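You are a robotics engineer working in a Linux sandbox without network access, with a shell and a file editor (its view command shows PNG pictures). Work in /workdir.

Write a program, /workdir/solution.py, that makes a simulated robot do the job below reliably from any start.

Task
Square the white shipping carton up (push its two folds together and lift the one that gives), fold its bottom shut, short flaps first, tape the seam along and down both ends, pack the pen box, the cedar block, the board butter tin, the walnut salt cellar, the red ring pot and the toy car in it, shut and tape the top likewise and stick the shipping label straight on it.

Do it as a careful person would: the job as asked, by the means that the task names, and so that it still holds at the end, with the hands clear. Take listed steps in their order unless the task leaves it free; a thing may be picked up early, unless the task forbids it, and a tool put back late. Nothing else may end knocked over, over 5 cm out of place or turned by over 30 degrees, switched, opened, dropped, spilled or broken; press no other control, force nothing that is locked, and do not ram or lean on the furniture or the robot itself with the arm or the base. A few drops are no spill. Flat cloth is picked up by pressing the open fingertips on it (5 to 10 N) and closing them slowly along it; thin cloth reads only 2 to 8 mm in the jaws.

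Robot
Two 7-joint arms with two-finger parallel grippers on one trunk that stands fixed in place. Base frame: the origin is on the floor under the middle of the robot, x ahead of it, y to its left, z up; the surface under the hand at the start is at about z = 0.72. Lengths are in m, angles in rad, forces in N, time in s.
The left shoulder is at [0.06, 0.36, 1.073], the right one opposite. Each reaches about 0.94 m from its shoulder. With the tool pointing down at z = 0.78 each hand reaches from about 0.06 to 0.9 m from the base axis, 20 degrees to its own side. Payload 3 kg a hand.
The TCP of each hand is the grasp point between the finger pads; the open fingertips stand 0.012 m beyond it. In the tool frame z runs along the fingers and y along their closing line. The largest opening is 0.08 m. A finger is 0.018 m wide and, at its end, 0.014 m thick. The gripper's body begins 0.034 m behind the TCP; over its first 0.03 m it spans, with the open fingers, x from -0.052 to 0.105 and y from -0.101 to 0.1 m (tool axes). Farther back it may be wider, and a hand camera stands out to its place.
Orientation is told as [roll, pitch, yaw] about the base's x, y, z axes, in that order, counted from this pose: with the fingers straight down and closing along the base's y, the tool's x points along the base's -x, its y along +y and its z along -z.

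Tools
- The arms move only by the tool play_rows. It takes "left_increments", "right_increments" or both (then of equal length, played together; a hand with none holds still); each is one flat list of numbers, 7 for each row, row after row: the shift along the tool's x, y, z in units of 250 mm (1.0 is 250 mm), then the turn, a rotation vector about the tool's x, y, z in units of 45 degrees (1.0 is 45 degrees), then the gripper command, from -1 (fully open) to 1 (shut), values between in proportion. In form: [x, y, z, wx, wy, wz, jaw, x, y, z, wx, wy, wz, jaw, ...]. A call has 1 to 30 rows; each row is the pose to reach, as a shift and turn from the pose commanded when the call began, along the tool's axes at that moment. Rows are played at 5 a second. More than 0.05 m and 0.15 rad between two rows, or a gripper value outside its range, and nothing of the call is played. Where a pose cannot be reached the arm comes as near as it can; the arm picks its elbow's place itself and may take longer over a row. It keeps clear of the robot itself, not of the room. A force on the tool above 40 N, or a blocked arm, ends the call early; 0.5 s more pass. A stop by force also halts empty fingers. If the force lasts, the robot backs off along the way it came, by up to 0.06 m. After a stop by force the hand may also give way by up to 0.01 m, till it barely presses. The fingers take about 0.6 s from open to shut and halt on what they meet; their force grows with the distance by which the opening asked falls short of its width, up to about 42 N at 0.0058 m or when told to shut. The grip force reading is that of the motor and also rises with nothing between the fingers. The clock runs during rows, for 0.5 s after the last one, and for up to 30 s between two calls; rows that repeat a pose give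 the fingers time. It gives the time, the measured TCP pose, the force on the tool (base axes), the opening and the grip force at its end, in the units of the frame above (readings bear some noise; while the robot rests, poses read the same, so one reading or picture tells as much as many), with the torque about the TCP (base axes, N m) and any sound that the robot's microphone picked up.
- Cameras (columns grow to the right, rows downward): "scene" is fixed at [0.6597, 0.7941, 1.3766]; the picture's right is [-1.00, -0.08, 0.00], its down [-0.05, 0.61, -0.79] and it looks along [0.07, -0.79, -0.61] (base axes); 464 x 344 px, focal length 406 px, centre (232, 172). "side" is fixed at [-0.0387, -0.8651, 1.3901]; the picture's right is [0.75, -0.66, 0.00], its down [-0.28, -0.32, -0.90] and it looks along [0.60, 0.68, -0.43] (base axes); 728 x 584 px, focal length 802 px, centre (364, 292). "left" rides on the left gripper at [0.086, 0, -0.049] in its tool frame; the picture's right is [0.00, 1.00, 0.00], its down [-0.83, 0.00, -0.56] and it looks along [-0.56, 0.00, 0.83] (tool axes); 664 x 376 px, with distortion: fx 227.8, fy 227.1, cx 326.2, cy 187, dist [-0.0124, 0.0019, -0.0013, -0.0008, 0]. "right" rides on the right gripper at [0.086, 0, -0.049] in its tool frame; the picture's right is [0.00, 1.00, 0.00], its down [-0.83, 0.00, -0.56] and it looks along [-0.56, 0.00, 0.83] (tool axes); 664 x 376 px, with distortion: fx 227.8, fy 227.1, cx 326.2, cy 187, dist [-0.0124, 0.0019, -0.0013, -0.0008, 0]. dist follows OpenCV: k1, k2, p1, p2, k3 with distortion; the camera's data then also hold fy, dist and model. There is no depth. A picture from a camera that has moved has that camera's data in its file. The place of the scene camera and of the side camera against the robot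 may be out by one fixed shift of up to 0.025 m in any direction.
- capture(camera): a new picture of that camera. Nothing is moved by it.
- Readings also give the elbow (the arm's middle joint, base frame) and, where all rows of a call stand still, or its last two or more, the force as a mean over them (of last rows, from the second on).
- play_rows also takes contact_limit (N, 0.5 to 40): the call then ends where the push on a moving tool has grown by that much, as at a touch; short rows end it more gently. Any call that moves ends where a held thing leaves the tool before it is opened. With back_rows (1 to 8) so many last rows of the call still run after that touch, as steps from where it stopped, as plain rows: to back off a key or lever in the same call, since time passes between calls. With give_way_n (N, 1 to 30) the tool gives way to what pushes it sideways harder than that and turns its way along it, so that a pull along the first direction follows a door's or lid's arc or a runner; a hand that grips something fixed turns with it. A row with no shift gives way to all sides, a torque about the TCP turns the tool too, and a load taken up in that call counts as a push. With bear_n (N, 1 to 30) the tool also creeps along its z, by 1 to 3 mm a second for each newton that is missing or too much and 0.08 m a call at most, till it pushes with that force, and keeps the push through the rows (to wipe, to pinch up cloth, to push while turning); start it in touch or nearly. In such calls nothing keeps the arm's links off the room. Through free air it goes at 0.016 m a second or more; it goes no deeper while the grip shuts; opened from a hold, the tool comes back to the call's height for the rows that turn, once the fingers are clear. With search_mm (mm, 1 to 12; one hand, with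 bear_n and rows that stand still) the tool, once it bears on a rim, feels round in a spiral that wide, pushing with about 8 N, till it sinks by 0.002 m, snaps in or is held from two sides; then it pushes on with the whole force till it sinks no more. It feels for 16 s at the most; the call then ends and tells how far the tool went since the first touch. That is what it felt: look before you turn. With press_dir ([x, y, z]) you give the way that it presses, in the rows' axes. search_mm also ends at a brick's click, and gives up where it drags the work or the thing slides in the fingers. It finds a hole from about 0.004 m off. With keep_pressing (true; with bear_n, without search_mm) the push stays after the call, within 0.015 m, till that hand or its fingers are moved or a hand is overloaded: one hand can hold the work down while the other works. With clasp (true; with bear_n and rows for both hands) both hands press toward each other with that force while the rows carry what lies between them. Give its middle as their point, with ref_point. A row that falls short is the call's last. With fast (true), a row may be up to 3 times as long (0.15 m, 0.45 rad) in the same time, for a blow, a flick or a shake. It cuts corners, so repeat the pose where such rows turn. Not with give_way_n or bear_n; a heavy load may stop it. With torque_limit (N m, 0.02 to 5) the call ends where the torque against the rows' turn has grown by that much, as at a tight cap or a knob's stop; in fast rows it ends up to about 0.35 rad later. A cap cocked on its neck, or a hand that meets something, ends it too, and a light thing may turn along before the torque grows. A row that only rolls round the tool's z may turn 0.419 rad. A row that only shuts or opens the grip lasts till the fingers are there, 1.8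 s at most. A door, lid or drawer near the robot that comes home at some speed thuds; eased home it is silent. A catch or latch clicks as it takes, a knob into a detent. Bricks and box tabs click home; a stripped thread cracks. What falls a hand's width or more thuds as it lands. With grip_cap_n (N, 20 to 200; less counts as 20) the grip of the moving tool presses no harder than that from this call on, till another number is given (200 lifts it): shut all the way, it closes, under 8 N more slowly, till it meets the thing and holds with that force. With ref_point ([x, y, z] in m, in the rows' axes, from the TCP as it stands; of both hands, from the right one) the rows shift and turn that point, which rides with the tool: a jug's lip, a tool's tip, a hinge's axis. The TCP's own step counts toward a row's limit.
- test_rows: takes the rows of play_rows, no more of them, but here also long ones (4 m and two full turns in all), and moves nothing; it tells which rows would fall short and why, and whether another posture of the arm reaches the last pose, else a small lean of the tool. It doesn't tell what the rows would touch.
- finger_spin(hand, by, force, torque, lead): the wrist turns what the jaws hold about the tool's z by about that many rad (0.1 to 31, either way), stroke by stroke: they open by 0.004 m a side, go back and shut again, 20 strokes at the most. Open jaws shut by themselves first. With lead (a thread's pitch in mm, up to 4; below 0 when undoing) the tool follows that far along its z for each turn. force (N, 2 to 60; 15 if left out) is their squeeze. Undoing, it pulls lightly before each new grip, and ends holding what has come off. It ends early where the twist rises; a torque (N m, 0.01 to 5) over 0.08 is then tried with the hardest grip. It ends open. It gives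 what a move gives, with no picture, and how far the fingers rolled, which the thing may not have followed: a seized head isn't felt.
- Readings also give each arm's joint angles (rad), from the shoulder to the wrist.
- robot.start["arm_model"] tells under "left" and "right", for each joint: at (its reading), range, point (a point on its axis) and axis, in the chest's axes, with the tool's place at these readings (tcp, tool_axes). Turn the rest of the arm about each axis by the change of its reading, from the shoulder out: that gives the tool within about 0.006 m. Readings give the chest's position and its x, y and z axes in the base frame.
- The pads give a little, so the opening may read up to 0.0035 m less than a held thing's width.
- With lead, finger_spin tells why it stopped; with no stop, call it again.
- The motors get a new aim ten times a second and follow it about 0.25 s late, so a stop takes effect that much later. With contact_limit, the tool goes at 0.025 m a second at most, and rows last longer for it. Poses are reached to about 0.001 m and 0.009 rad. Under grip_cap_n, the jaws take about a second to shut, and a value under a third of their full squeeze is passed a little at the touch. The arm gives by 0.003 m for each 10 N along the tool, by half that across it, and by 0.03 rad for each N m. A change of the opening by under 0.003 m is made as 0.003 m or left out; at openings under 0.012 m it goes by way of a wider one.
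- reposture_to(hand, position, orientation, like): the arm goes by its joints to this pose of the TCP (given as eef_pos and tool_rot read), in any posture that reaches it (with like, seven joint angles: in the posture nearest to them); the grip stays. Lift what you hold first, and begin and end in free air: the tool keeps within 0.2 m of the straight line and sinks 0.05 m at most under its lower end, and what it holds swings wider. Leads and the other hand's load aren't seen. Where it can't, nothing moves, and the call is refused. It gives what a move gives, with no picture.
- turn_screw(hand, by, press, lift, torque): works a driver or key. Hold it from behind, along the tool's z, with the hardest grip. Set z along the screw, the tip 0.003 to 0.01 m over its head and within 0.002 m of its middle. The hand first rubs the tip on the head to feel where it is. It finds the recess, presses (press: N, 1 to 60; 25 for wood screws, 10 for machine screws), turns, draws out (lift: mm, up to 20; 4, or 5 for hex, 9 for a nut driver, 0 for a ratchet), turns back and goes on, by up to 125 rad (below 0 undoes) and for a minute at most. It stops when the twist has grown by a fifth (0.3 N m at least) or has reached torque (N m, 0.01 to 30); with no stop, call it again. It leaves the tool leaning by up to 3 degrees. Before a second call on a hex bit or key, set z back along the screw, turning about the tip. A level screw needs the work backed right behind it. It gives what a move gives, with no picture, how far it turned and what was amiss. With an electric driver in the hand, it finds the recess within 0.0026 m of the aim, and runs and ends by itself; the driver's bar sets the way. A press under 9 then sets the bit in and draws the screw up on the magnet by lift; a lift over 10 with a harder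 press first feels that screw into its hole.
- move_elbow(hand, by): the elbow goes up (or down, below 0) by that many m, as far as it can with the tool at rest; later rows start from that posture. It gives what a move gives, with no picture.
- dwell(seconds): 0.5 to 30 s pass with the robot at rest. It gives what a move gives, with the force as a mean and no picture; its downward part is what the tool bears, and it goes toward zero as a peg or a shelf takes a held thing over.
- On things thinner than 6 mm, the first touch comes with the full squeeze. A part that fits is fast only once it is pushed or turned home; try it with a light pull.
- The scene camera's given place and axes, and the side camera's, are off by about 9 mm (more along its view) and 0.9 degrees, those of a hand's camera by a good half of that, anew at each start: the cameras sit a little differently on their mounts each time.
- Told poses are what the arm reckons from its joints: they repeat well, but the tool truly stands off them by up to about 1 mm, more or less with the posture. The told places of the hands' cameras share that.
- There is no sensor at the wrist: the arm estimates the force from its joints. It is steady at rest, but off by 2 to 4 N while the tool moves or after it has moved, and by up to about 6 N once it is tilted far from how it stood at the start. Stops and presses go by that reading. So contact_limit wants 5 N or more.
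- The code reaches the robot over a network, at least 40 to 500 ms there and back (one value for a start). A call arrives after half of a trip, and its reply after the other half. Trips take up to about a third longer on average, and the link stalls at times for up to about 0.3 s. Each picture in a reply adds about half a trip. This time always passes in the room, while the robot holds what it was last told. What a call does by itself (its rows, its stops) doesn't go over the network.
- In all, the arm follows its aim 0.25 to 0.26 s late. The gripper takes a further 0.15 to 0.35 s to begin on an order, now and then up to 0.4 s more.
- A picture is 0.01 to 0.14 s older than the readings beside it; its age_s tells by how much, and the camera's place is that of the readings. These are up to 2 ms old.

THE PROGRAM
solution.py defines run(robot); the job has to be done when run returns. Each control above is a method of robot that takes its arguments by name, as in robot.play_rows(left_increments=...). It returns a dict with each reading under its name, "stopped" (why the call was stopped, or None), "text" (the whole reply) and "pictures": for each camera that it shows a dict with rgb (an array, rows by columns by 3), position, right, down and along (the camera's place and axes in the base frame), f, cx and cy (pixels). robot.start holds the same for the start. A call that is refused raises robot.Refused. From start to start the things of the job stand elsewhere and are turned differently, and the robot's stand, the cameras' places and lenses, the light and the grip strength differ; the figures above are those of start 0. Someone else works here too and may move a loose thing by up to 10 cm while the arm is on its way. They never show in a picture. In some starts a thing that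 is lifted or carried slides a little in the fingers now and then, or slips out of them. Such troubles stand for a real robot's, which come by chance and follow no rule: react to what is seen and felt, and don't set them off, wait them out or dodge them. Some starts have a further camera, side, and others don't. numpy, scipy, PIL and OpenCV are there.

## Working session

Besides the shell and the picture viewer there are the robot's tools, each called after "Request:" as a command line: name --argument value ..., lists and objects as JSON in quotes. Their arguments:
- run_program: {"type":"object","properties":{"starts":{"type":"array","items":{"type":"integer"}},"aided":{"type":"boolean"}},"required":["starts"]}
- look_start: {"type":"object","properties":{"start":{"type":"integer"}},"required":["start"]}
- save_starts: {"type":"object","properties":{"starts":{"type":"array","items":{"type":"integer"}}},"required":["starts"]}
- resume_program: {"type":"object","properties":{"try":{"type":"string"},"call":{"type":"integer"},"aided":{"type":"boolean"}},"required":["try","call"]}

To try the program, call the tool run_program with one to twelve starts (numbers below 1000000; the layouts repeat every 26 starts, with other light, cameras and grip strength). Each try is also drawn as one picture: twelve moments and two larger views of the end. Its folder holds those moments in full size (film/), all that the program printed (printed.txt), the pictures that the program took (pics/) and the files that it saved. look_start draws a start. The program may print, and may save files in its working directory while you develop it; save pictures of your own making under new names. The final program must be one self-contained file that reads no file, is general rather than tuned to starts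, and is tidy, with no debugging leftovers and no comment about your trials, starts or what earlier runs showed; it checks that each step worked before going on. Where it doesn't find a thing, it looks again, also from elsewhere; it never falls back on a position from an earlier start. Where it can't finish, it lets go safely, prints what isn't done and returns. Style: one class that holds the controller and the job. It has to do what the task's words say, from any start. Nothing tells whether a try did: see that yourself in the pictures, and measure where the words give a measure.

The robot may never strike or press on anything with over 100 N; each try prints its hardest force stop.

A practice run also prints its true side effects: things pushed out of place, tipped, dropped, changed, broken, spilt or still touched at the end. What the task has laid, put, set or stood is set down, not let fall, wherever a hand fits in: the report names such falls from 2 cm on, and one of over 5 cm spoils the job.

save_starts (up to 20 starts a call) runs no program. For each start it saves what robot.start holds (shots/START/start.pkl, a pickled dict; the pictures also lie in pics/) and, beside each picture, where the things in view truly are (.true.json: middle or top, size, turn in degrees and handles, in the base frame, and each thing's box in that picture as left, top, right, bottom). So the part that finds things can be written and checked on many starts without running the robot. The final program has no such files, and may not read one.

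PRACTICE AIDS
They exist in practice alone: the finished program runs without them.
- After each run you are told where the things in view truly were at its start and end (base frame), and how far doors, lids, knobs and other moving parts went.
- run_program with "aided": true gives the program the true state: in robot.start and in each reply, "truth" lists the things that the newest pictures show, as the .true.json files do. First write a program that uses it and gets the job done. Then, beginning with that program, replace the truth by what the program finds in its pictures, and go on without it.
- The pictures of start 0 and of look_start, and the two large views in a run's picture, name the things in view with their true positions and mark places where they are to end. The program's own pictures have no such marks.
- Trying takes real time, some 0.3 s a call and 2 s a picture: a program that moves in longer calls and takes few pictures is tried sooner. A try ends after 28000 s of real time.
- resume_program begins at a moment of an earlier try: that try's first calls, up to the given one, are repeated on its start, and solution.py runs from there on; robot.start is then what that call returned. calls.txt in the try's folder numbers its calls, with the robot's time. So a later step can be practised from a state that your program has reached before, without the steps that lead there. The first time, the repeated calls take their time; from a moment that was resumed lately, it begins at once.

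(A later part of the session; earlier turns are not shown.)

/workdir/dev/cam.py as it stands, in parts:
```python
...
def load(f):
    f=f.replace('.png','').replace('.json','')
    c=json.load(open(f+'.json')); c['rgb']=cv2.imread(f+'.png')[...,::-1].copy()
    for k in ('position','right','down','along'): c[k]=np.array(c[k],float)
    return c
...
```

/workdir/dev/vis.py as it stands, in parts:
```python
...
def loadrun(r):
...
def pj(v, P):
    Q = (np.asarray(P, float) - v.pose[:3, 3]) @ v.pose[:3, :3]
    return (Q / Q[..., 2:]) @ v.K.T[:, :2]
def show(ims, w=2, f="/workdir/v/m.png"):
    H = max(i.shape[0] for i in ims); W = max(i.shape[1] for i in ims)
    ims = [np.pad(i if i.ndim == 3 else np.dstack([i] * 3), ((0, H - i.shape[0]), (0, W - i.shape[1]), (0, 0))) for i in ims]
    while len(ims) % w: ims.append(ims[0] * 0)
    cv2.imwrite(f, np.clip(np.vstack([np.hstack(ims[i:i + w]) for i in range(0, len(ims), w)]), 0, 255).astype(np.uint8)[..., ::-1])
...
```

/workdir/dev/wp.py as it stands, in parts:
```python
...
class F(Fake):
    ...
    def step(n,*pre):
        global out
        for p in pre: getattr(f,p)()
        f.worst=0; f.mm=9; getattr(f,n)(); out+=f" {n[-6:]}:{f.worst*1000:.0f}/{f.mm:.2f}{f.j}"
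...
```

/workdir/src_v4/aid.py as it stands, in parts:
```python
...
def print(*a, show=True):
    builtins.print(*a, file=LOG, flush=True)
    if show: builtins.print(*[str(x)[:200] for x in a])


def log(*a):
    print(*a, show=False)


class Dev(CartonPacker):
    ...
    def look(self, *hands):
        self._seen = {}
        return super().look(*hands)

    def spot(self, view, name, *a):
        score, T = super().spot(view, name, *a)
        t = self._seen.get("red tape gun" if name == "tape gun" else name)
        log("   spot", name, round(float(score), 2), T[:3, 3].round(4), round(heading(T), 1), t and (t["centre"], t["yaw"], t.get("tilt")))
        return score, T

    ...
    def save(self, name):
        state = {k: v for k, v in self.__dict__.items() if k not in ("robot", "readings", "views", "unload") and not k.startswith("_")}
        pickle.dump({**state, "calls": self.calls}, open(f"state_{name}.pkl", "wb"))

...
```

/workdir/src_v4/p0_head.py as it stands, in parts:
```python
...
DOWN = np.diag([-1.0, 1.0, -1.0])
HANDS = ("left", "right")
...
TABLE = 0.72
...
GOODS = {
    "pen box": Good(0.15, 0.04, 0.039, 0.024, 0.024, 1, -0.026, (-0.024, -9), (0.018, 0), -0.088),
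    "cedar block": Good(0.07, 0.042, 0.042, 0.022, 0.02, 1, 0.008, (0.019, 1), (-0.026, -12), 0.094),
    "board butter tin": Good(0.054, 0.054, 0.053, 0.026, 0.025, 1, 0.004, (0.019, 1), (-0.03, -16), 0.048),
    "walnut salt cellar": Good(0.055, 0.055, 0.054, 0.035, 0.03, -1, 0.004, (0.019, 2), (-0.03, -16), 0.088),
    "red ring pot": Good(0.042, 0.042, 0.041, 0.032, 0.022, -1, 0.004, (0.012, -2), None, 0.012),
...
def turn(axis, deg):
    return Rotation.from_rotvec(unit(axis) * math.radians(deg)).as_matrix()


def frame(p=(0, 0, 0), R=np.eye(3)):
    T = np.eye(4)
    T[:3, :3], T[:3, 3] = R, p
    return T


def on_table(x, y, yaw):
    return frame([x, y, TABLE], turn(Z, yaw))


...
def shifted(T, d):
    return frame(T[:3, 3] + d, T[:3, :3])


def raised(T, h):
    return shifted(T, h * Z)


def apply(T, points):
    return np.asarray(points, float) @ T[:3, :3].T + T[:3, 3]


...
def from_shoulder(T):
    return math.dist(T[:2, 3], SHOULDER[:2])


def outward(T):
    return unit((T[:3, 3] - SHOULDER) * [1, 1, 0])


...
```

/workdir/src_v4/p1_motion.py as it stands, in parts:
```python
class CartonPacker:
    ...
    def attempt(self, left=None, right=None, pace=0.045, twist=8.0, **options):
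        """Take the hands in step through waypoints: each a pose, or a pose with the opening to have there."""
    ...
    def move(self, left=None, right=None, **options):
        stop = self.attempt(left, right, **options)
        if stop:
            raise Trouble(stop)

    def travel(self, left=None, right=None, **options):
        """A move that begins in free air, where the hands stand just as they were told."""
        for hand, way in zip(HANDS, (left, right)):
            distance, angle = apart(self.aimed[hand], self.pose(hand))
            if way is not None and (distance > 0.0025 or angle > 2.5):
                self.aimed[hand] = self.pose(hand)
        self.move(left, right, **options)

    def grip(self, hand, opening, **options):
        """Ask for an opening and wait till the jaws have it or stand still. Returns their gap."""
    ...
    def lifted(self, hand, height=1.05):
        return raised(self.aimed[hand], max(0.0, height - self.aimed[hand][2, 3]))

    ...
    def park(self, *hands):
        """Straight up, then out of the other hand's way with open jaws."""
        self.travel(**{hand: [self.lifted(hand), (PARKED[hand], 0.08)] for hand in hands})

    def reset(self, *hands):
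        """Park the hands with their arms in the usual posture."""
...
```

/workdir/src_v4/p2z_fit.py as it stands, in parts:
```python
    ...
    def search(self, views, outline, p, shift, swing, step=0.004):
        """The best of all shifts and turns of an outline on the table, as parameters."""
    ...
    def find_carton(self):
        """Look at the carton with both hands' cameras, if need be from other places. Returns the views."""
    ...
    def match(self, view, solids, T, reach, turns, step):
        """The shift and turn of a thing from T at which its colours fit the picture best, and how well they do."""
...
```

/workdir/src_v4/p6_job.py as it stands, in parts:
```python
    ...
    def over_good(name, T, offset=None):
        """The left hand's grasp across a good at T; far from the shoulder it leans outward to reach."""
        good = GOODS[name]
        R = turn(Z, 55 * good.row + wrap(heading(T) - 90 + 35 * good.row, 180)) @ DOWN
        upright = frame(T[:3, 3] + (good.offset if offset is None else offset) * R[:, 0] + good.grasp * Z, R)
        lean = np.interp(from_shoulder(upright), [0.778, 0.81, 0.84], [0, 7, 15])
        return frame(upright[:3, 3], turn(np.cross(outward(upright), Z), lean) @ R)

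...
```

View /workdir/v/m.png

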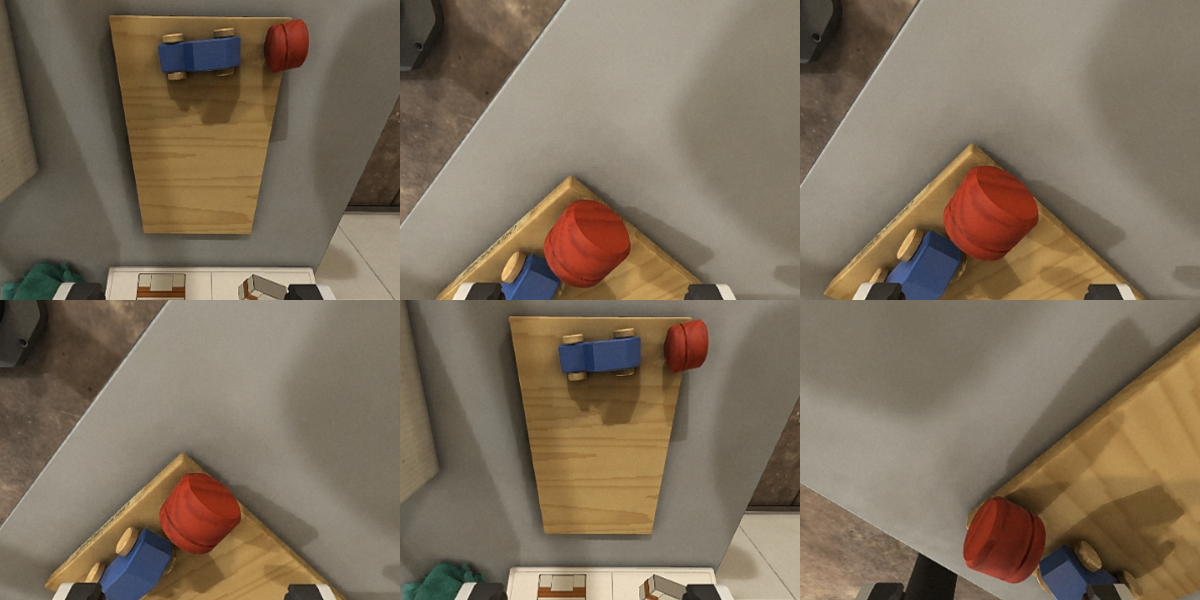

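```bash
cd /workdir; cat > dev/slips.py <<'E'
import glob,re,sys
for f in sorted(glob.glob("/workdir/runs/*/log.txt")):
    if f.split("/")[3][:3] < (sys.argv[1] if len(sys.argv)>1 else "050"): continue
    L=open(f).read().splitlines(); step=""
    for i,l in enumerate(L):
        if l.startswith("== "): step=l[3:30]
        if l.startswith("   STOP") and "held thing left" in l or ("has left the jaws" in l):
            p=next(x for x in L[i-1::-1] if x.startswith("["))
            m=re.match(r"\[(\d+) (\d+)s\] (\w+):\d+ \| \w (\[[^\]]*\])",p)
            t0=next((re.match(r"\[(\d+) (\d+)s\]",x).group(2) for x in L[i-1::-1] if re.search(r"\] (pick|take_gun):",x)),None)
            w=step.split(" call")[0].split()[-1]
            nxt=next((x for x in L[i:i+120] if "spot" in x and "([" in x and (("gun" in x) if "tape" in step else step.split("the ")[-1][:8] in x)),"")
            print(f.split("/")[3],step.split(" call")[0][:22].ljust(22),m.group(3),m.group(4),"dt",t0 and int(m.group(2))-int(t0),"thud" if "thud" in p else "", nxt[nxt.find("(["):])
E
python3 dev/slips.py
```

```text
064_start0 13 pack the walnut sal pick [0.804,0.183,0.886] dt 0  ([0.807, 0.18, 0.753], -91.0, 0)
064_start4 8 tape the bottom      take_gun [0.773,-0.487,0.851] dt 0  ([0.797, -0.503, 0.749], -2.0, 0)
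065_start5 8 tape the bottom      take_gun [0.748,-0.48,0.876] dt 0  ([0.766, -0.476, 0.749], 25.0, 0)
065_start5 10 pack the pen box    set_down [0.821,0.199,0.952] dt 3 thud ([0.86, 0.225, 0.747], -90.0, 0)
065_start5 21 tape the top        put_down [0.752,-0.479,0.77] dt 92  ([0.798, -0.488, 0.749], 2.0, 0)
065_start8 13 pack the walnut sal pick [0.792,0.392,0.81] dt 0  ([0.807, 0.383, 0.738], -97.0, 0)
065_start8 13 pack the walnut sal set_down [0.775,0.296,0.952] dt 2 thud ([-0.699, -0.271, 0.027], 73.0, 89)
068_start35 11 pack the pen box    pick [0.888,0.251,0.819] dt 0  ([0.895, 0.225, 0.747], -88.0, 0)
068_start35 16 pack the toy car    pick [0.646,0.225,0.814] dt 0  ([0.637, 0.229, 0.752], -76.0, 0)
069_start33 8 tape the bottom      tape [0.71,-0.472,0.846] dt 1  ([0.732, -0.476, 0.749], 11.0, 0)
069_start33 22 tape the top        tape [0.715,-0.471,0.939] dt 3 thud 
069_start36 15 pack the red ring p pick [0.72,0.278,0.779] dt 0  ([0.729, 0.276, 0.752], -86.0, 0)
069_start37 15 pack the red ring p pick [0.719,0.277,0.817] dt 0  ([0.636, 0.309, 0.756], -167.0, 91)
```

```bash
cd /workdir; cat build.py; cat dev/ed.py; sed -n '/def find_carton/,/def likeness/p' src/p2z_fit.py | head -60; python3 - <<'E'
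import json
for t in json.load(open('/workdir/shots/0/pics/000_left.true.json'))[:3] if False else []: print(t)
import glob; f=glob.glob('/workdir/shots/0/**/*left*.true.json',recursive=True)[0]; d=json.load(open(f)); d=d if isinstance(d,list) else d.get("things",d)
for t in d:
    if "carton" not in t["name"]: print({k:t[k] for k in t if k in("name","size")})
E
```

```text
#!/usr/bin/env python3
"""build.py [--final] [-r RUN[:START] FIRST] [-l LAST] [-c CODE | -x FILE] [-k HOOKFILE]   (steps by number)"""
import sys, glob, base64, pickle
a = sys.argv[1:]
src = "".join(open(f).read() for f in sorted(glob.glob("/workdir/src/p[0-8]*.py")))
if "--final" in a:
    src += open("/workdir/src/p9_run.py").read()
else:
    state = first = last = None
    if "-r" in a:
        run, first = a[a.index("-r") + 1:a.index("-r") + 3]; first = int(first)
        d = glob.glob(f"/workdir/runs/{int(run.split(':')[0]):03d}_start" + (run.split(':')[1] if ':' in run else '*'))[0]
        raw = open(f"{d}/state_{a[a.index('-s') + 1] if '-s' in a else first}.pkl", "rb").read(); state = base64.b64encode(raw).decode()
        print("resume", d.split("/")[-1], "call", pickle.loads(raw)["calls"])
    if "-l" in a: last = int(a[a.index("-l") + 1])
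    hook = open(a[a.index("-k") + 1]).read() if "-k" in a else ""
    src += open("/workdir/src/aid.py").read() + f"\nSTATE, FIRST, LAST, HOOK = {state!r}, {first!r}, {last!r}, {hook!r}\n"
    code = a[a.index('-c') + 1] if '-c' in a else open(a[a.index('-x') + 1]).read() if '-x' in a else ''
    src += f"CODE, ONLY = {code!r}, {'-x' in a}\n"
compile(src, "solution.py", "exec")
open("/workdir/solution.py", "w").write(src)
def edit(p, *pairs):
    p="/workdir/src/"+p; s=open(p).read()
    for a,b in pairs:
        if isinstance(a,tuple):
            i=s.index(a[0]); j=s.index(a[1],i) if a[1] else len(s); s=s[:i]+b+s[j:]
        else:
            assert s.count(a)==1,(p,a,s.count(a)); s=s.replace(a,b)
    open(p,"w").write(s)
    def find_carton(self):
        """Look at the carton with both hands' cameras, if need be from other places. Returns the views."""
        if self.tube is None:
            return self.calibrate()
        if self.box is None:
            see, target = self.see_tube, apply(self.tube, [0, -0.085 * cos(self.shear), 0.14 * sin(self.shear)])
        else:
            see, target = self.see_box, apply(self.box, (self.deck - 0.01) * Z)
        for azimuth, slant, distance in CARTON_VIEWS:
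            self.rise(*HANDS)
            self.travel(**{hand: (self.viewpoint(target, side * azimuth, slant, distance), 0.08)
                           for hand, side in SIDE.items()})
            views = self.look(*HANDS)
            with suppress(Trouble):
                see(views)
                return views
        raise Trouble("the carton cannot be found")

    def calibrate(self):
        """Look at the flat carton from several sides and fit its place and the cameras' mounts to all views."""
        self.correction, views = {hand: np.eye(4) for hand in HANDS}, []
        self.rise(*HANDS, height=1.0)
        for x, y, azimuth, slant, distance in CALIBRATION_VIEWS:
            self.travel(**{hand: self.viewpoint([x, side * y - 0.11, TABLE], side * azimuth, slant,
                                                distance + 0.015 * self.tries) for hand, side in SIDE.items()})
            views += self.look(*HANDS)
        self.fit_mounts(views)
        return views

    def fit_mounts(self, views):
        def mount(q):
            for hand, offset in zip(HANDS, q[4:].reshape(2, 6)):
                self.correction[hand] = frame(offset[:3], Rotation.from_rotvec(offset[3:]).as_matrix())
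            for view in views:
                view.pose = view.told @ self.correction[view.hand]

        def misses(q):
            mount(q)
            return np.concatenate([self.misses(view, outline, q[:4], edges) for view, edges in zip(views, snapped)]
                                  + [50 * q[4:]])

        outline = self.lying_outline
        p = self.search(views[2:4], outline, np.array([0.72, -0.04, 0, 2]), 0.12 + 0.02 * self.tries,
                        24 + 6 * self.tries, 0.006)
        snapped = [self.snap(view, outline, self.refine([view], outline, self.search([view], outline, p, 0.015, 2, 0.003),
                                                        [0.01, 0.01, 3, 0.1])[0], 4) for view in views]
        q = np.r_[p, np.zeros(12)]
        for reach in (4, 3, 2, 2):
            q = least_squares(misses, q, loss="cauchy", f_scale=0.5, x_scale=[0.01, 0.01, 1, 1] + [0.01] * 12,
                              max_nfev=8).x
            mount(q)
            snapped = [self.snap(view, outline, q[:4], reach) for view in views]
        if min(self.share_seen(view, outline, q[:4], edges) for view, edges in zip(views, snapped)) < 0.65:
            raise Trouble("the flat carton cannot be seen")
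        self.tube, self.shear = on_table(*q[:3]), q[3]
        card = apply(self.tube, list(itertools.product(np.linspace(-0.12, 0.12, 9), np.linspace(-0.27, 0.1, 13), [0.008])))
        for hand in HANDS:
            self.white[hand] = np.median(np.concatenate([
                self.sample(view.tones, pixels)[self.sample(view.clear, pixels) > 0.99]
                for view in views if view.hand == hand for pixels in [self.project(view, card)]]), 0)
{'name': 'pen box', 'size': [0.15, 0.04, 0.024]}
{'name': 'cedar block', 'size': [0.07, 0.042, 0.022]}
{'name': 'board butter tin', 'size': [0.054, 0.054, 0.026]}
{'name': 'walnut salt cellar', 'size': [0.055, 0.055, 0.037]}
{'name': 'red ring pot', 'size': [0.042, 0.042, 0.035]}
{'name': 'toy car', 'size': [0.084, 0.041, 0.034]}
{'name': 'shipping label', 'size': [0.076, 0.114, 0.0]}
{'name': 'order board', 'size': [0.19, 0.31, 0.015]}
```

```bash
cd /workdir; cat > exp/drop.py <<'E'
rng = np.random.default_rng(int(abs(job.readings["left_eef_pos"][0]) * 1e6 + job.readings["right_eef_pos"][2] * 1e4))
job.find_carton(); job.save(0); job.park(*HANDS)
def truth(name):
    for pose in (frame([0.72, 0.22, 0.98], DOWN), frame([0.62, 0.3, 1.05], DOWN)):
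        job.travel(left=[job.lifted("left", 0.97), (pose, 0.08)]); job.look("left")
        t = job._seen.get(name)
        if t: return t
def hovers(name, t):
    c = np.array(t["centre"])
    for yaw in rng.uniform(-50, 110, 2):
        P = frame([c[0], c[1], 0.82], turn(Z, yaw) @ DOWN)
        if from_shoulder(P) > 0.78: P = shifted(P, (0.78 - from_shoulder(P)) * outward(P))
        job.travel(left=[job.lifted("left", 0.85), (P, 0.08)]); job.look("left")
for rnd in range(3):
    for name in list(GOODS)[::-1]:
        job.step = f"drop {name}"
        try:
            t = truth(name)
            if not t or t["centre"][2] < 0.7: continue
            if rnd: hovers(name, t)
            c = np.array(t["centre"]); g = GOODS[name]
            T = frame([c[0], c[1], max(c[2] + 0.006, 0.752) - g.grasp], turn(Z, t["yaw"] if g.length != g.width else -90 + rng.uniform(-30, 30)))
            P = job.over_good(name, T, 0)
            if from_shoulder(P) > 0.845: continue
            job.travel(left=[raised(P, 0.1), (raised(P, 0.045), min(0.08, g.width + 0.02))])
            job.attempt(left=P, contact_limit=8)
            if job.grip("left", 0, grip_cap_n=20) < 0.012: job.grip("left", 0.08); continue
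            spot_ = np.array([rng.uniform(0.68, 0.78), rng.uniform(0.14, 0.33), 0.875])
            R = turn(Z, -35) @ DOWN @ turn(X, -rng.uniform(55, 85))
            job.move(left=[job.lifted("left", 0.9), frame(spot_, R)])
            job.grip("left", 0.08); job.grip("left", 0.08)
        except Trouble as e:
            log("trouble", e)
        try: job.reset("left")
        except Trouble as e: log("trouble", e)
    truth("pen box"); print({n.split()[-1]: (t.get("tilt"), round(t["centre"][2], 2)) for n, t in job._seen.items() if n in GOODS})
for name in GOODS:
    job.step = f"drop {name}"
    try:
        t = truth(name)
        if t and t["centre"][2] > 0.7: hovers(name, t)
    except Trouble as e: log("trouble", e)
E
sed -i 's/^def truth(name):/def truth(name, job=job):/' exp/drop.py; python3 build.py -x exp/drop.py; python3 - <<'E'
exec(open('/workdir/dev/vis.py').read())
R = turn(Z, -35) @ DOWN @ turn(X, -70); print(R.round(2))
E
```

```text
[[-0.82  0.2   0.54]
 [ 0.57  0.28  0.77]
 [ 0.    0.94 -0.34]]
```

```bash
cd /workdir; sed -i 's/R = turn(Z, -35) @ DOWN @ turn(X, -rng.uniform(55, 85))/R = turn(Z, 30) @ DOWN @ turn(X, rng.uniform(55, 85))/; s/rng.uniform(0.14, 0.33), 0.875/rng.uniform(0.17, 0.33), 0.875/' exp/drop.py; python3 build.py -x exp/drop.py
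```

```text
(no output)
```

Request:
run_program --starts '[32,28,30]' --aided true

```text
start 32: the program ran to its end; ended at 384 s after 236 calls; force stops 0; side effects: wj ring pot on the floor; wj pen box was dropped, not set down; wj ring pot was dropped, not set down; wj butter was dropped, not set down; wj cellar was dropped, not set down; wj car was dropped, not set down; picture: runs/070_start32/film.png
truly, at the start (base frame, m): white shipping carton middle [0.724, -0.068, 0.722], turned -90.0 degrees; pen box middle [0.86, 0.211, 0.747], turned -94.0 degrees; white shipping carton inside top [0.679, -0.068, 0.808], turned -90.0 degrees; cedar block middle [0.69, 0.183, 0.746], turned -98.0 degrees; board butter tin middle [0.783, 0.266, 0.748], turned -95.0 degrees; walnut salt cellar middle [0.774, 0.173, 0.753], turned -95.0 degrees; red ring pot middle [0.699, 0.276, 0.752], turned -95.0 degrees; toy car middle [0.619, 0.234, 0.752], turned -91.0 degrees; shipping label middle [0.927, -0.315, 0.795], turned -89.0 degrees; white shipping carton back bottom flap middle [0.629, -0.238, 0.732], turned to 0.0 degrees (shut 90.0, open 0.0); white shipping carton right bottom flap middle [0.633, -0.273, 0.725], turned to -0.0 degrees (shut 90.0, open 0.0); white shipping carton back wall middle [0.723, -0.238, 0.732], turned to 178.0 degrees (shut 90.0, open 0.0); white shipping carton front bottom flap middle [0.63, -0.068, 0.722], turned to 0.0 degrees (shut 90.0, open 0.0); white shipping carton right wall middle [0.723, -0.273, 0.725], turned to 2.0 degrees (shut 90.0, open 0.0); white shipping carton left bottom flap middle [0.634, -0.033, 0.729], turned to 0.0 degrees (shut 90.0, open 0.0); order board middle [0.739, 0.222,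 0.727], turned -95.0 degrees
truly, at the end (base frame, m): 
truly, parts that move: white shipping carton back bottom flap turns from 90 (shut) to 0 (open) degrees: 0 at the start, 0 to 0 on the way, -0 at the end; white shipping carton right bottom flap turns from 90 (shut) to 0 (open) degrees: -0 at the start, -0 to -0 on the way, 0 at the end; white shipping carton back wall turns from 90 (shut) to 0 (open) degrees: 178 at the start, 178 to 178 on the way, 178 at the end; white shipping carton front bottom flap turns from 90 (shut) to 0 (open) degrees: 0 at the start, 0 to 0 on the way, 0 at the end; white shipping carton right wall turns from 90 (shut) to 0 (open) degrees: 2 at the start, 2 to 2 on the way, 2 at the end; white shipping carton left bottom flap turns from 90 (shut) to 0 (open) degrees: 0 at the start, 0 to 0.3 on the way, 0.2 at the end; white shipping carton left wall turns from 90 (shut) to 0 (open) degrees: 2 at the start, 2 to 2 on the way, 2 at the end; white shipping carton right top flap turns from 90 (shut) to 0 (open) degrees: -0 at the start, -0 to -0 on the way, -0 at the end
HEARD 40 drop red ring pot thud, thud, thud
HEARD 85 drop pen box thud
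{'box': (170, 0.74), 'block': (0, 0.75), 'tin': (178, 0.74), 'cellar': (0, 0.75), 'pot': (91, 0.02), 'car': (0, 0.74)}
HEARD 137 drop board butter tin thud
{}
{}
== end call=236 t=383 real=445

start 28: the program ran to its end; ended at 485 s after 295 calls; force stops 0; side effects: wj butter on the floor; wj butter was dropped, not set down; wj pen box was dropped, not set down; wj cedar was dropped, not set down; wj ring pot was dropped, not set down; wj car was dropped, not set down; picture: runs/070_start28/film.png
truly, at the start (base frame, m): white shipping carton middle [0.719, -0.033, 0.722], turned -90.0 degrees; pen box middle [0.887, 0.225, 0.747], turned -89.0 degrees; white shipping carton inside top [0.674, -0.033, 0.808], turned -90.0 degrees; cedar block middle [0.72, 0.181, 0.746], turned -93.0 degrees; board butter tin middle [0.805, 0.273, 0.748], turned -90.0 degrees; walnut salt cellar middle [0.805, 0.179, 0.753], turned -90.0 degrees; red ring pot middle [0.72, 0.275, 0.752], turned -90.0 degrees; toy car middle [0.645, 0.225, 0.752], turned -86.0 degrees; shipping label middle [0.941, -0.307, 0.795], turned -88.0 degrees; white shipping carton back bottom flap middle [0.625, -0.203, 0.732], turned to 0.0 degrees (shut 90.0, open 0.0); white shipping carton right bottom flap middle [0.629, -0.238, 0.725], turned to -0.0 degrees (shut 90.0, open 0.0); white shipping carton back wall middle [0.719, -0.202, 0.732], turned to 178.0 degrees (shut 90.0, open 0.0); white shipping carton right wall middle [0.719, -0.238, 0.725], turned to 2.0 degrees (shut 90.0, open 0.0); white shipping carton front bottom flap middle [0.625, -0.033, 0.722], turned to 0.0 degrees (shut 90.0, open 0.0); white shipping carton left bottom flap middle [0.629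, 0.002, 0.729], turned to 0.0 degrees (shut 90.0, open 0.0); white shipping carton left wall middle [0.719, 0.003, 0.729], turned to 2.0 degrees (shut 90.0, open 0.0)
truly, at the end (base frame, m): white shipping carton middle [0.719, -0.033, 0.722], turned -90.0 degrees; pen box middle [0.723, 0.158, 0.747], turned -157.0 degrees; white shipping carton inside top [0.674, -0.033, 0.808], turned -90.0 degrees; cedar block middle [0.709, 0.26, 0.746], turned 33.0 degrees; board butter tin middle [1.18, -1.26, 0.013], turned 165.0 degrees; walnut salt cellar middle [0.946, 0.203, 0.747], turned 13.0 degrees; red ring pot middle [0.724, 0.108, 0.741], turned 29.0 degrees; toy car middle [0.748, 0.216, 0.754], turned -140.0 degrees; shipping label middle [0.941, -0.307, 0.795], turned -88.0 degrees; order board middle [0.765, 0.225, 0.727], turned -90.0 degrees; white shipping carton left wall middle [0.719, 0.002, 0.729], turned to 2.0 degrees (shut 90.0, open 0.0); white shipping carton left top flap middle [0.809, 0.002, 0.729], turned to 0.1 degrees (shut 90.0, open 0.0); white shipping carton left bottom flap middle [0.629, 0.002, 0.729], turned to 0.0 degrees (shut 90.0, open 0.0); white shipping carton front top flap middle [0.813, -0.033, 0.722], turned to 0.1 degrees (shut 90.0, open 0.0); white shipping carton front bottom flap middle [0.625, -0.033, 0.722], turned to 0.0 degrees (shut 90.0, open 0.0); carton leaflet middle [1.098, 0.223, 0.853], turned -82.0 degrees
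truly, parts that move: white shipping carton back bottom flap turns from 90 (shut) to 0 (open) degrees: 0 at the start, 0 to 0 on the way, 0 at the end; white shipping carton right bottom flap turns from 90 (shut) to 0 (open) degrees: -0 at the start, -0 to -0 on the way, -0 at the end; white shipping carton back wall turns from 90 (shut) to 0 (open) degrees: 178 at the start, 178 to 178 on the way, 178 at the end; white shipping carton right wall turns from 90 (shut) to 0 (open) degrees: 2 at the start, 2 to 2 on the way, 2 at the end; white shipping carton front bottom flap turns from 90 (shut) to 0 (open) degrees: 0 at the start, 0 to 0 on the way, 0 at the end; white shipping carton left bottom flap turns from 90 (shut) to 0 (open) degrees: 0 at the start, 0 to 0 on the way, 0 at the end; white shipping carton left wall turns from 90 (shut) to 0 (open) degrees: 2 at the start, 2 to 2 on the way, 2 at the end; white shipping carton right top flap turns from 90 (shut) to 0 (open) degrees: -0 at the start, -0 to -0 on the way, -0 at the end
HEARD 63 drop board butter tin thud
HEARD 64 drop board butter tin thud
{'box': (0, 0.75), 'block': (164, 0.74), 'tin': (0, 0.01), 'cellar': (89, 0.75), 'pot': (90, 0.75), 'car': (117, 0.75)}
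HEARD 125 drop walnut salt cellar thud
{'box': (0, 0.75), 'block': (90, 0.78), 'tin': (0, 0.01), 'cellar': (89, 0.75), 'pot': (90, 0.75), 'car': (90, 0.76)}
{'box': (0, 0.75), 'block': (0, 0.75), 'tin': (0, 0.01), 'cellar': (89, 0.75), 'pot': (91, 0.74), 'car': (117, 0.75)}
== end call=295 t=484 real=557

start 30: the program ran to its end; ended at 536 s after 304 calls; force stops 0; side effects: wj butter on the floor; wj ring pot on the floor; wj car was dropped, not set down; wj butter was dropped, not set down; wj cedar was dropped, not set down; wj pen box was dropped, not set down; picture: runs/070_start30/film.png
truly, at the start (base frame, m): white shipping carton middle [0.721, -0.053, 0.722], turned -92.0 degrees; pen box middle [0.887, 0.225, 0.747], turned -89.0 degrees; white shipping carton inside top [0.677, -0.051, 0.808], turned -92.0 degrees; cedar block middle [0.72, 0.181, 0.746], turned -93.0 degrees; board butter tin middle [0.805, 0.273, 0.748], turned -90.0 degrees; walnut salt cellar middle [0.805, 0.179, 0.753], turned -90.0 degrees; red ring pot middle [0.72, 0.275, 0.752], turned -90.0 degrees; toy car middle [0.645, 0.225, 0.752], turned -86.0 degrees; shipping label middle [0.951, -0.301, 0.795], turned -86.0 degrees; white shipping carton back bottom flap middle [0.621, -0.218, 0.732], turned to 0.0 degrees (shut 90.0, open 0.0); white shipping carton right bottom flap middle [0.623, -0.254, 0.725], turned to -0.0 degrees (shut 90.0, open 0.0); white shipping carton front bottom flap middle [0.628, -0.049, 0.722], turned to 0.0 degrees (shut 90.0, open 0.0); white shipping carton back wall middle [0.714, -0.222, 0.732], turned to 178.0 degrees (shut 90.0, open 0.0); white shipping carton left bottom flap middle [0.633, -0.014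, 0.729], turned to 0.0 degrees (shut 90.0, open 0.0); white shipping carton right wall middle [0.713, -0.258, 0.725], turned to 2.0 degrees (shut 90.0, open 0.0); white shipping carton left wall middle [0.723, -0.018, 0.729], turned to 2.0 degrees (shut 90.0, open 0.0)
truly, at the end (base frame, m): white shipping carton middle [0.721, -0.053, 0.722], turned -92.0 degrees; pen box middle [0.759, 0.267, 0.747], turned -159.0 degrees; white shipping carton inside top [0.677, -0.051, 0.808], turned -92.0 degrees; cedar block middle [0.713, 0.194, 0.746], turned -143.0 degrees; board butter tin middle [1.01, 0.576, 0.027], turned -21.0 degrees; walnut salt cellar middle [0.828, -0.019, 0.748], turned 99.0 degrees; red ring pot middle [0.27, -0.108, 0.017], turned 65.0 degrees; toy car middle [0.623, 0.072, 0.742], turned -90.0 degrees; shipping label middle [0.951, -0.301, 0.795], turned -86.0 degrees; white shipping carton left bottom flap middle [0.633, -0.014, 0.728], turned to 0.3 degrees (shut 90.0, open 0.0); white shipping carton front bottom flap middle [0.628, -0.049, 0.722], turned to -0.0 degrees (shut 90.0, open 0.0); white shipping carton left wall middle [0.723, -0.018, 0.729], turned to 2.0 degrees (shut 90.0, open 0.0); order board middle [0.765, 0.226, 0.727], turned -90.0 degrees; white shipping carton left top flap middle [0.813, -0.022, 0.728], turned to 0.3 degrees (shut 90.0, open 0.0); white shipping carton front top flap middle [0.815, -0.057, 0.722], turned to 0.0 degrees (shut 90.0, open 0.0); white shipping carton back bottom flap middle [0.621, -0.219, 0.732], turned to 0.0 degrees (shut 90.0, open 0.0)
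truly, parts that move: white shipping carton back bottom flap turns from 90 (shut) to 0 (open) degrees: 0 at the start, 0 to 0 on the way, 0 at the end; white shipping carton right bottom flap turns from 90 (shut) to 0 (open) degrees: -0 at the start, -0 to -0 on the way, -0 at the end; white shipping carton front bottom flap turns from 90 (shut) to 0 (open) degrees: 0 at the start, 0 to 0 on the way, -0 at the end; white shipping carton back wall turns from 90 (shut) to 0 (open) degrees: 178 at the start, 178 to 178 on the way, 178 at the end; white shipping carton left bottom flap turns from 90 (shut) to 0 (open) degrees: 0 at the start, 0 to 0.3 on the way, 0.3 at the end; white shipping carton right wall turns from 90 (shut) to 0 (open) degrees: 2 at the start, 2 to 2 on the way, 2 at the end; white shipping carton left wall turns from 90 (shut) to 0 (open) degrees: 2 at the start, 2 to 2 on the way, 2 at the end; white shipping carton right top flap turns from 90 (shut) to 0 (open) degrees: -0 at the start, -0 to -0 on the way, -0 at the end
HEARD 75 drop cedar block thud
{'box': (0, 0.75), 'block': (180, 0.75), 'tin': (180, 0.73), 'cellar': (2, 0.75), 'pot': (91, 0.76), 'car': (90, 0.74)}
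HEARD 121 drop red ring pot thud
HEARD 122 drop red ring pot thud
HEARD 148 drop board butter tin thud
HEARD 149 drop board butter tin thud, thud
HEARD 169 drop cedar block thud
{'box': (90, 0.76), 'block': (90, 0.76), 'tin': (86, 0.03), 'cellar': (2, 0.75), 'pot': (0, 0.02), 'car': (90, 0.76)}
HEARD 208 drop toy car thud
{'box': (180, 0.75), 'block': (180, 0.75), 'tin': (86, 0.03), 'cellar': (2, 0.75), 'pot': (0, 0.02), 'car': (8, 0.74)}
== end call=304 t=536 real=622
```

```bash
cd /workdir; cat > /tmp/a.py <<'E'
exec(open('/workdir/dev/vis.py').read())
D=[]
for r in ("070_start32","070_start28","070_start30"):
    job,V=loadrun(r)
    for o in V:
        if o["view"].hand!="left" or not o["step"]: continue
        v=o["view"]; v.slopes={}
        D.append(dict(run=r,call=o["call"],step=o["step"],view=v,white=job.white,T={n:t for n,t in o["T"].items() if n in GOODS},board=o["T"].get("order board"),hover=o["tool"]["left"][2,3]<0.9))
pickle.dump(D,open("/workdir/dev/tipped.pkl","wb"))
ims=[];seen=set()
for name in GOODS:
    k=0
    for d in D:
        t=d["T"].get(name)
        if not t or t["tilt"]<20 or t["centre"][2]<.7: continue
        key=(d["run"],name,round(t["tilt"]/10),tuple(np.round(t["centre"][:2],2)))
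        if key in seen or (not d["hover"] and any(e["hover"] and e["run"]==d["run"] and name in e["step"] and e["T"].get(name,{}).get("tilt")==t["tilt"] for e in D)) or (d["hover"] and name not in d["step"]): continue
        seen.add(key)
        u,w=pj(d["view"],t["centre"]); s=int(227*.055/np.linalg.norm(d["view"].pose[:3,3]-t["centre"])*(1.6 if "pen" in name else 1))
        im=cv2.resize(cv2.getRectSubPix(d["view"].rgb,(2*s,2*s),(u,w)),(150,150),interpolation=cv2.INTER_CUBIC)
        im=(im*1.3).clip(0,255).astype(np.uint8); cv2.putText(im,f"{t['tilt']}",(2,14),0,.5,(255,255,255),1); ims.append(im)
print(len(D),len(ims)); show(ims,8)
E
python3 /tmp/a.py
```

```text
158 21
```

View /workdir/v/m.png

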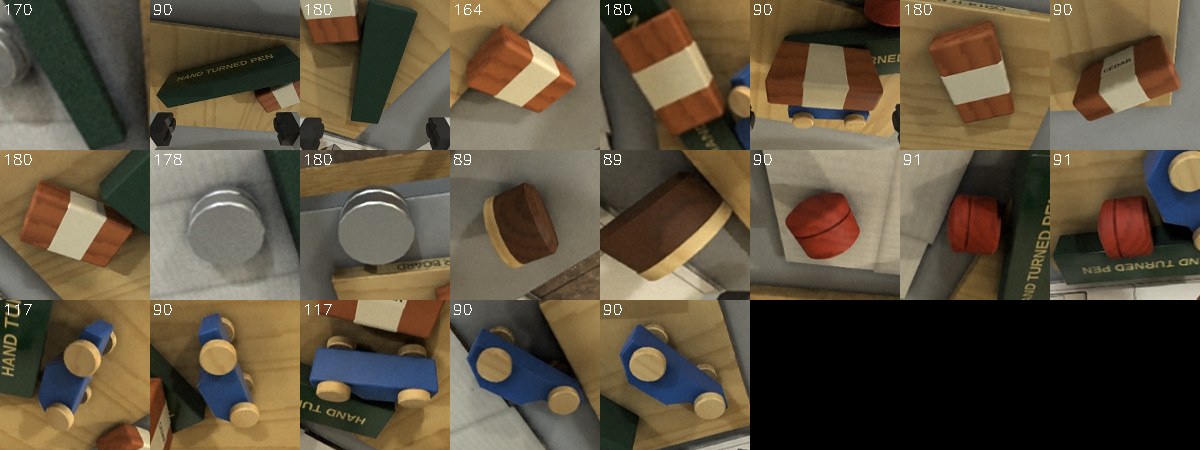

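```bash
cd /workdir; cat > /tmp/a.py <<'E'
exec(open('/workdir/dev/vis.py').read())
job,V=loadrun("069_start33")
G=[(o["call"],o["T"]["red tape gun"]) for o in V if "red tape gun" in o["T"]]
print(G[0]); print(G[-1])
W=[o for o in V if o["call"] in (506,512)]
ims=[]
for o in W:
  for z in (0.775,):
    F=on_table(0.63,-0.537,65); res=.0005
    xs,ys=np.meshgrid(np.arange(-.17,.17,res),np.arange(.09,-.09,-res))
    P=apply(F,np.dstack([xs,ys,xs*0+z-TABLE])); uv=pj(o["view"],P).astype(np.float32)
    im=(cv2.remap(o["view"].rgb,uv[...,0],uv[...,1],cv2.INTER_CUBIC)*1.3).clip(0,255).astype(np.uint8)
    for x in np.arange(-.16,.17,.02): cv2.line(im,(int((x+.17)/res),0),(int((x+.17)/res),8),(0,255,0)); cv2.putText(im,f"{x*100:.0f}",(int((x+.17)/res)-8,20),0,.35,(0,0,255))
    for y in np.arange(-.08,.09,.02): cv2.line(im,(0,int((.09-y)/res)),(8,int((.09-y)/res)),(0,255,0)); cv2.putText(im,f"{y*100:.0f}",(10,int((.09-y)/res)+4),0,.35,(0,0,255))
    ims.append(im)
show(ims,2)
E
python3 /tmp/a.py; cat dev/cellar5.py | head -30
```

```text
(8, {'name': 'red tape gun', 'centre': [0.737, -0.457, 0.749], 'size': [0.307, 0.125, 0.058], 'yaw': -2.0, 'tilt': 0, 'foot_top_z': [0.72, 0.778], 'handles': [[0.643, -0.471, 0.749]]})
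(481, {'name': 'red tape gun', 'centre': [0.742, -0.456, 0.749], 'size': [0.307, 0.125, 0.058], 'yaw': -2.0, 'tilt': 0, 'foot_top_z': [0.72, 0.778], 'handles': [[0.648, -0.471, 0.749]]})
import sys; sys.path.insert(0,'/workdir/dev')
from vis import *
data=pickle.load(open("/workdir/dev/goodviews.pkl","rb"))
job=CartonPacker.__new__(CartonPacker); name="walnut salt cellar"
def tones(v):
    r_, g_, b_ = np.log(v.rgb.astype(np.float32) + 12).transpose(2, 0, 1); return np.dstack([(r_ + g_ + b_) / 3, r_ - g_, g_ - b_])
for d in data: d[2].tones=tones(d[2])
def evaluate(name,every=1,verbose=True):
  res={}
  for run,call,v,white,t,close,TT in data[::every]:
    job.white={'left':white}; t=TT.get(name)
    inview=t and job.sample(v.clear,job.project(v,np.array([t['centre']])))[0]>.9 and t['centre'][1]>.08 and t.get('tilt',0)<10
    if close: c=apply(v.told@np.linalg.inv(HAND_CAMERA),[0,0,.06]); T=raised(on_table(c[0],c[1],-90),BOARD_TOP); reach=.06
    else: T=raised(on_table(.77,.22,-90),BOARD_TOP); reach=.24
    R=res.setdefault(close,([],[],[])); clear=v.clear
    if inview and math.dist(T[:2,3],t['centre'][:2])<(.03 if close else .3):
        s,P=job.spot(v,name,T,reach); R[0].append((round(float(s),2),run[4:],call)); R[2].append(P[:2,3]-t['centre'][:2])
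    if t:
        hull=cv2.convexHull(pj(v,np.vstack([outline(t,True),outline(t,False)])).clip(-2000,2000).astype(np.int32))
        m=np.zeros(clear.shape,np.uint8); cv2.fillConvexPoly(m,hull,1); v.clear=clear*(1-cv2.dilate(m,np.ones((5,5))))
    s,P=job.spot(v,name,T,reach); v.clear=clear; R[1].append((round(float(s),2),run[4:],call,P[:2,3].round(3).tolist()))
  for k,(a,b,e) in res.items():
    e=np.array(e)*1000; print(name,"close" if k else "lookout",len(a),"median",np.median([x[0] for x in a]),"err",e.mean(0).round(1),"max",np.linalg.norm(e,axis=1).max().round(1),"true",sorted(a)[:3],"false",sorted(b)[::-1][:3 if verbose else 1])
if __name__=="__main__":
  for faint,power,maple,sol in [(.02,1,(-.8,.6),1),(.01,1,(-.8,.6),1),(.015,1,(-1.1,.6),1),(.015,1,(-.6,.6),1),(.015,1,(-.8,.6),2)]:
    M["FAINT"],M["POWER"]=faint,power; TONES["maple"][0]=maple
    SOLIDS[name]=[("walnut", 0.051, 0, 0, 0, 0, 0.024), ("maple", 0.0545, 0, 0, 0, 0.024, 0.033)][2-sol:]
    print(faint,power,maple,sol); evaluate(name)
```

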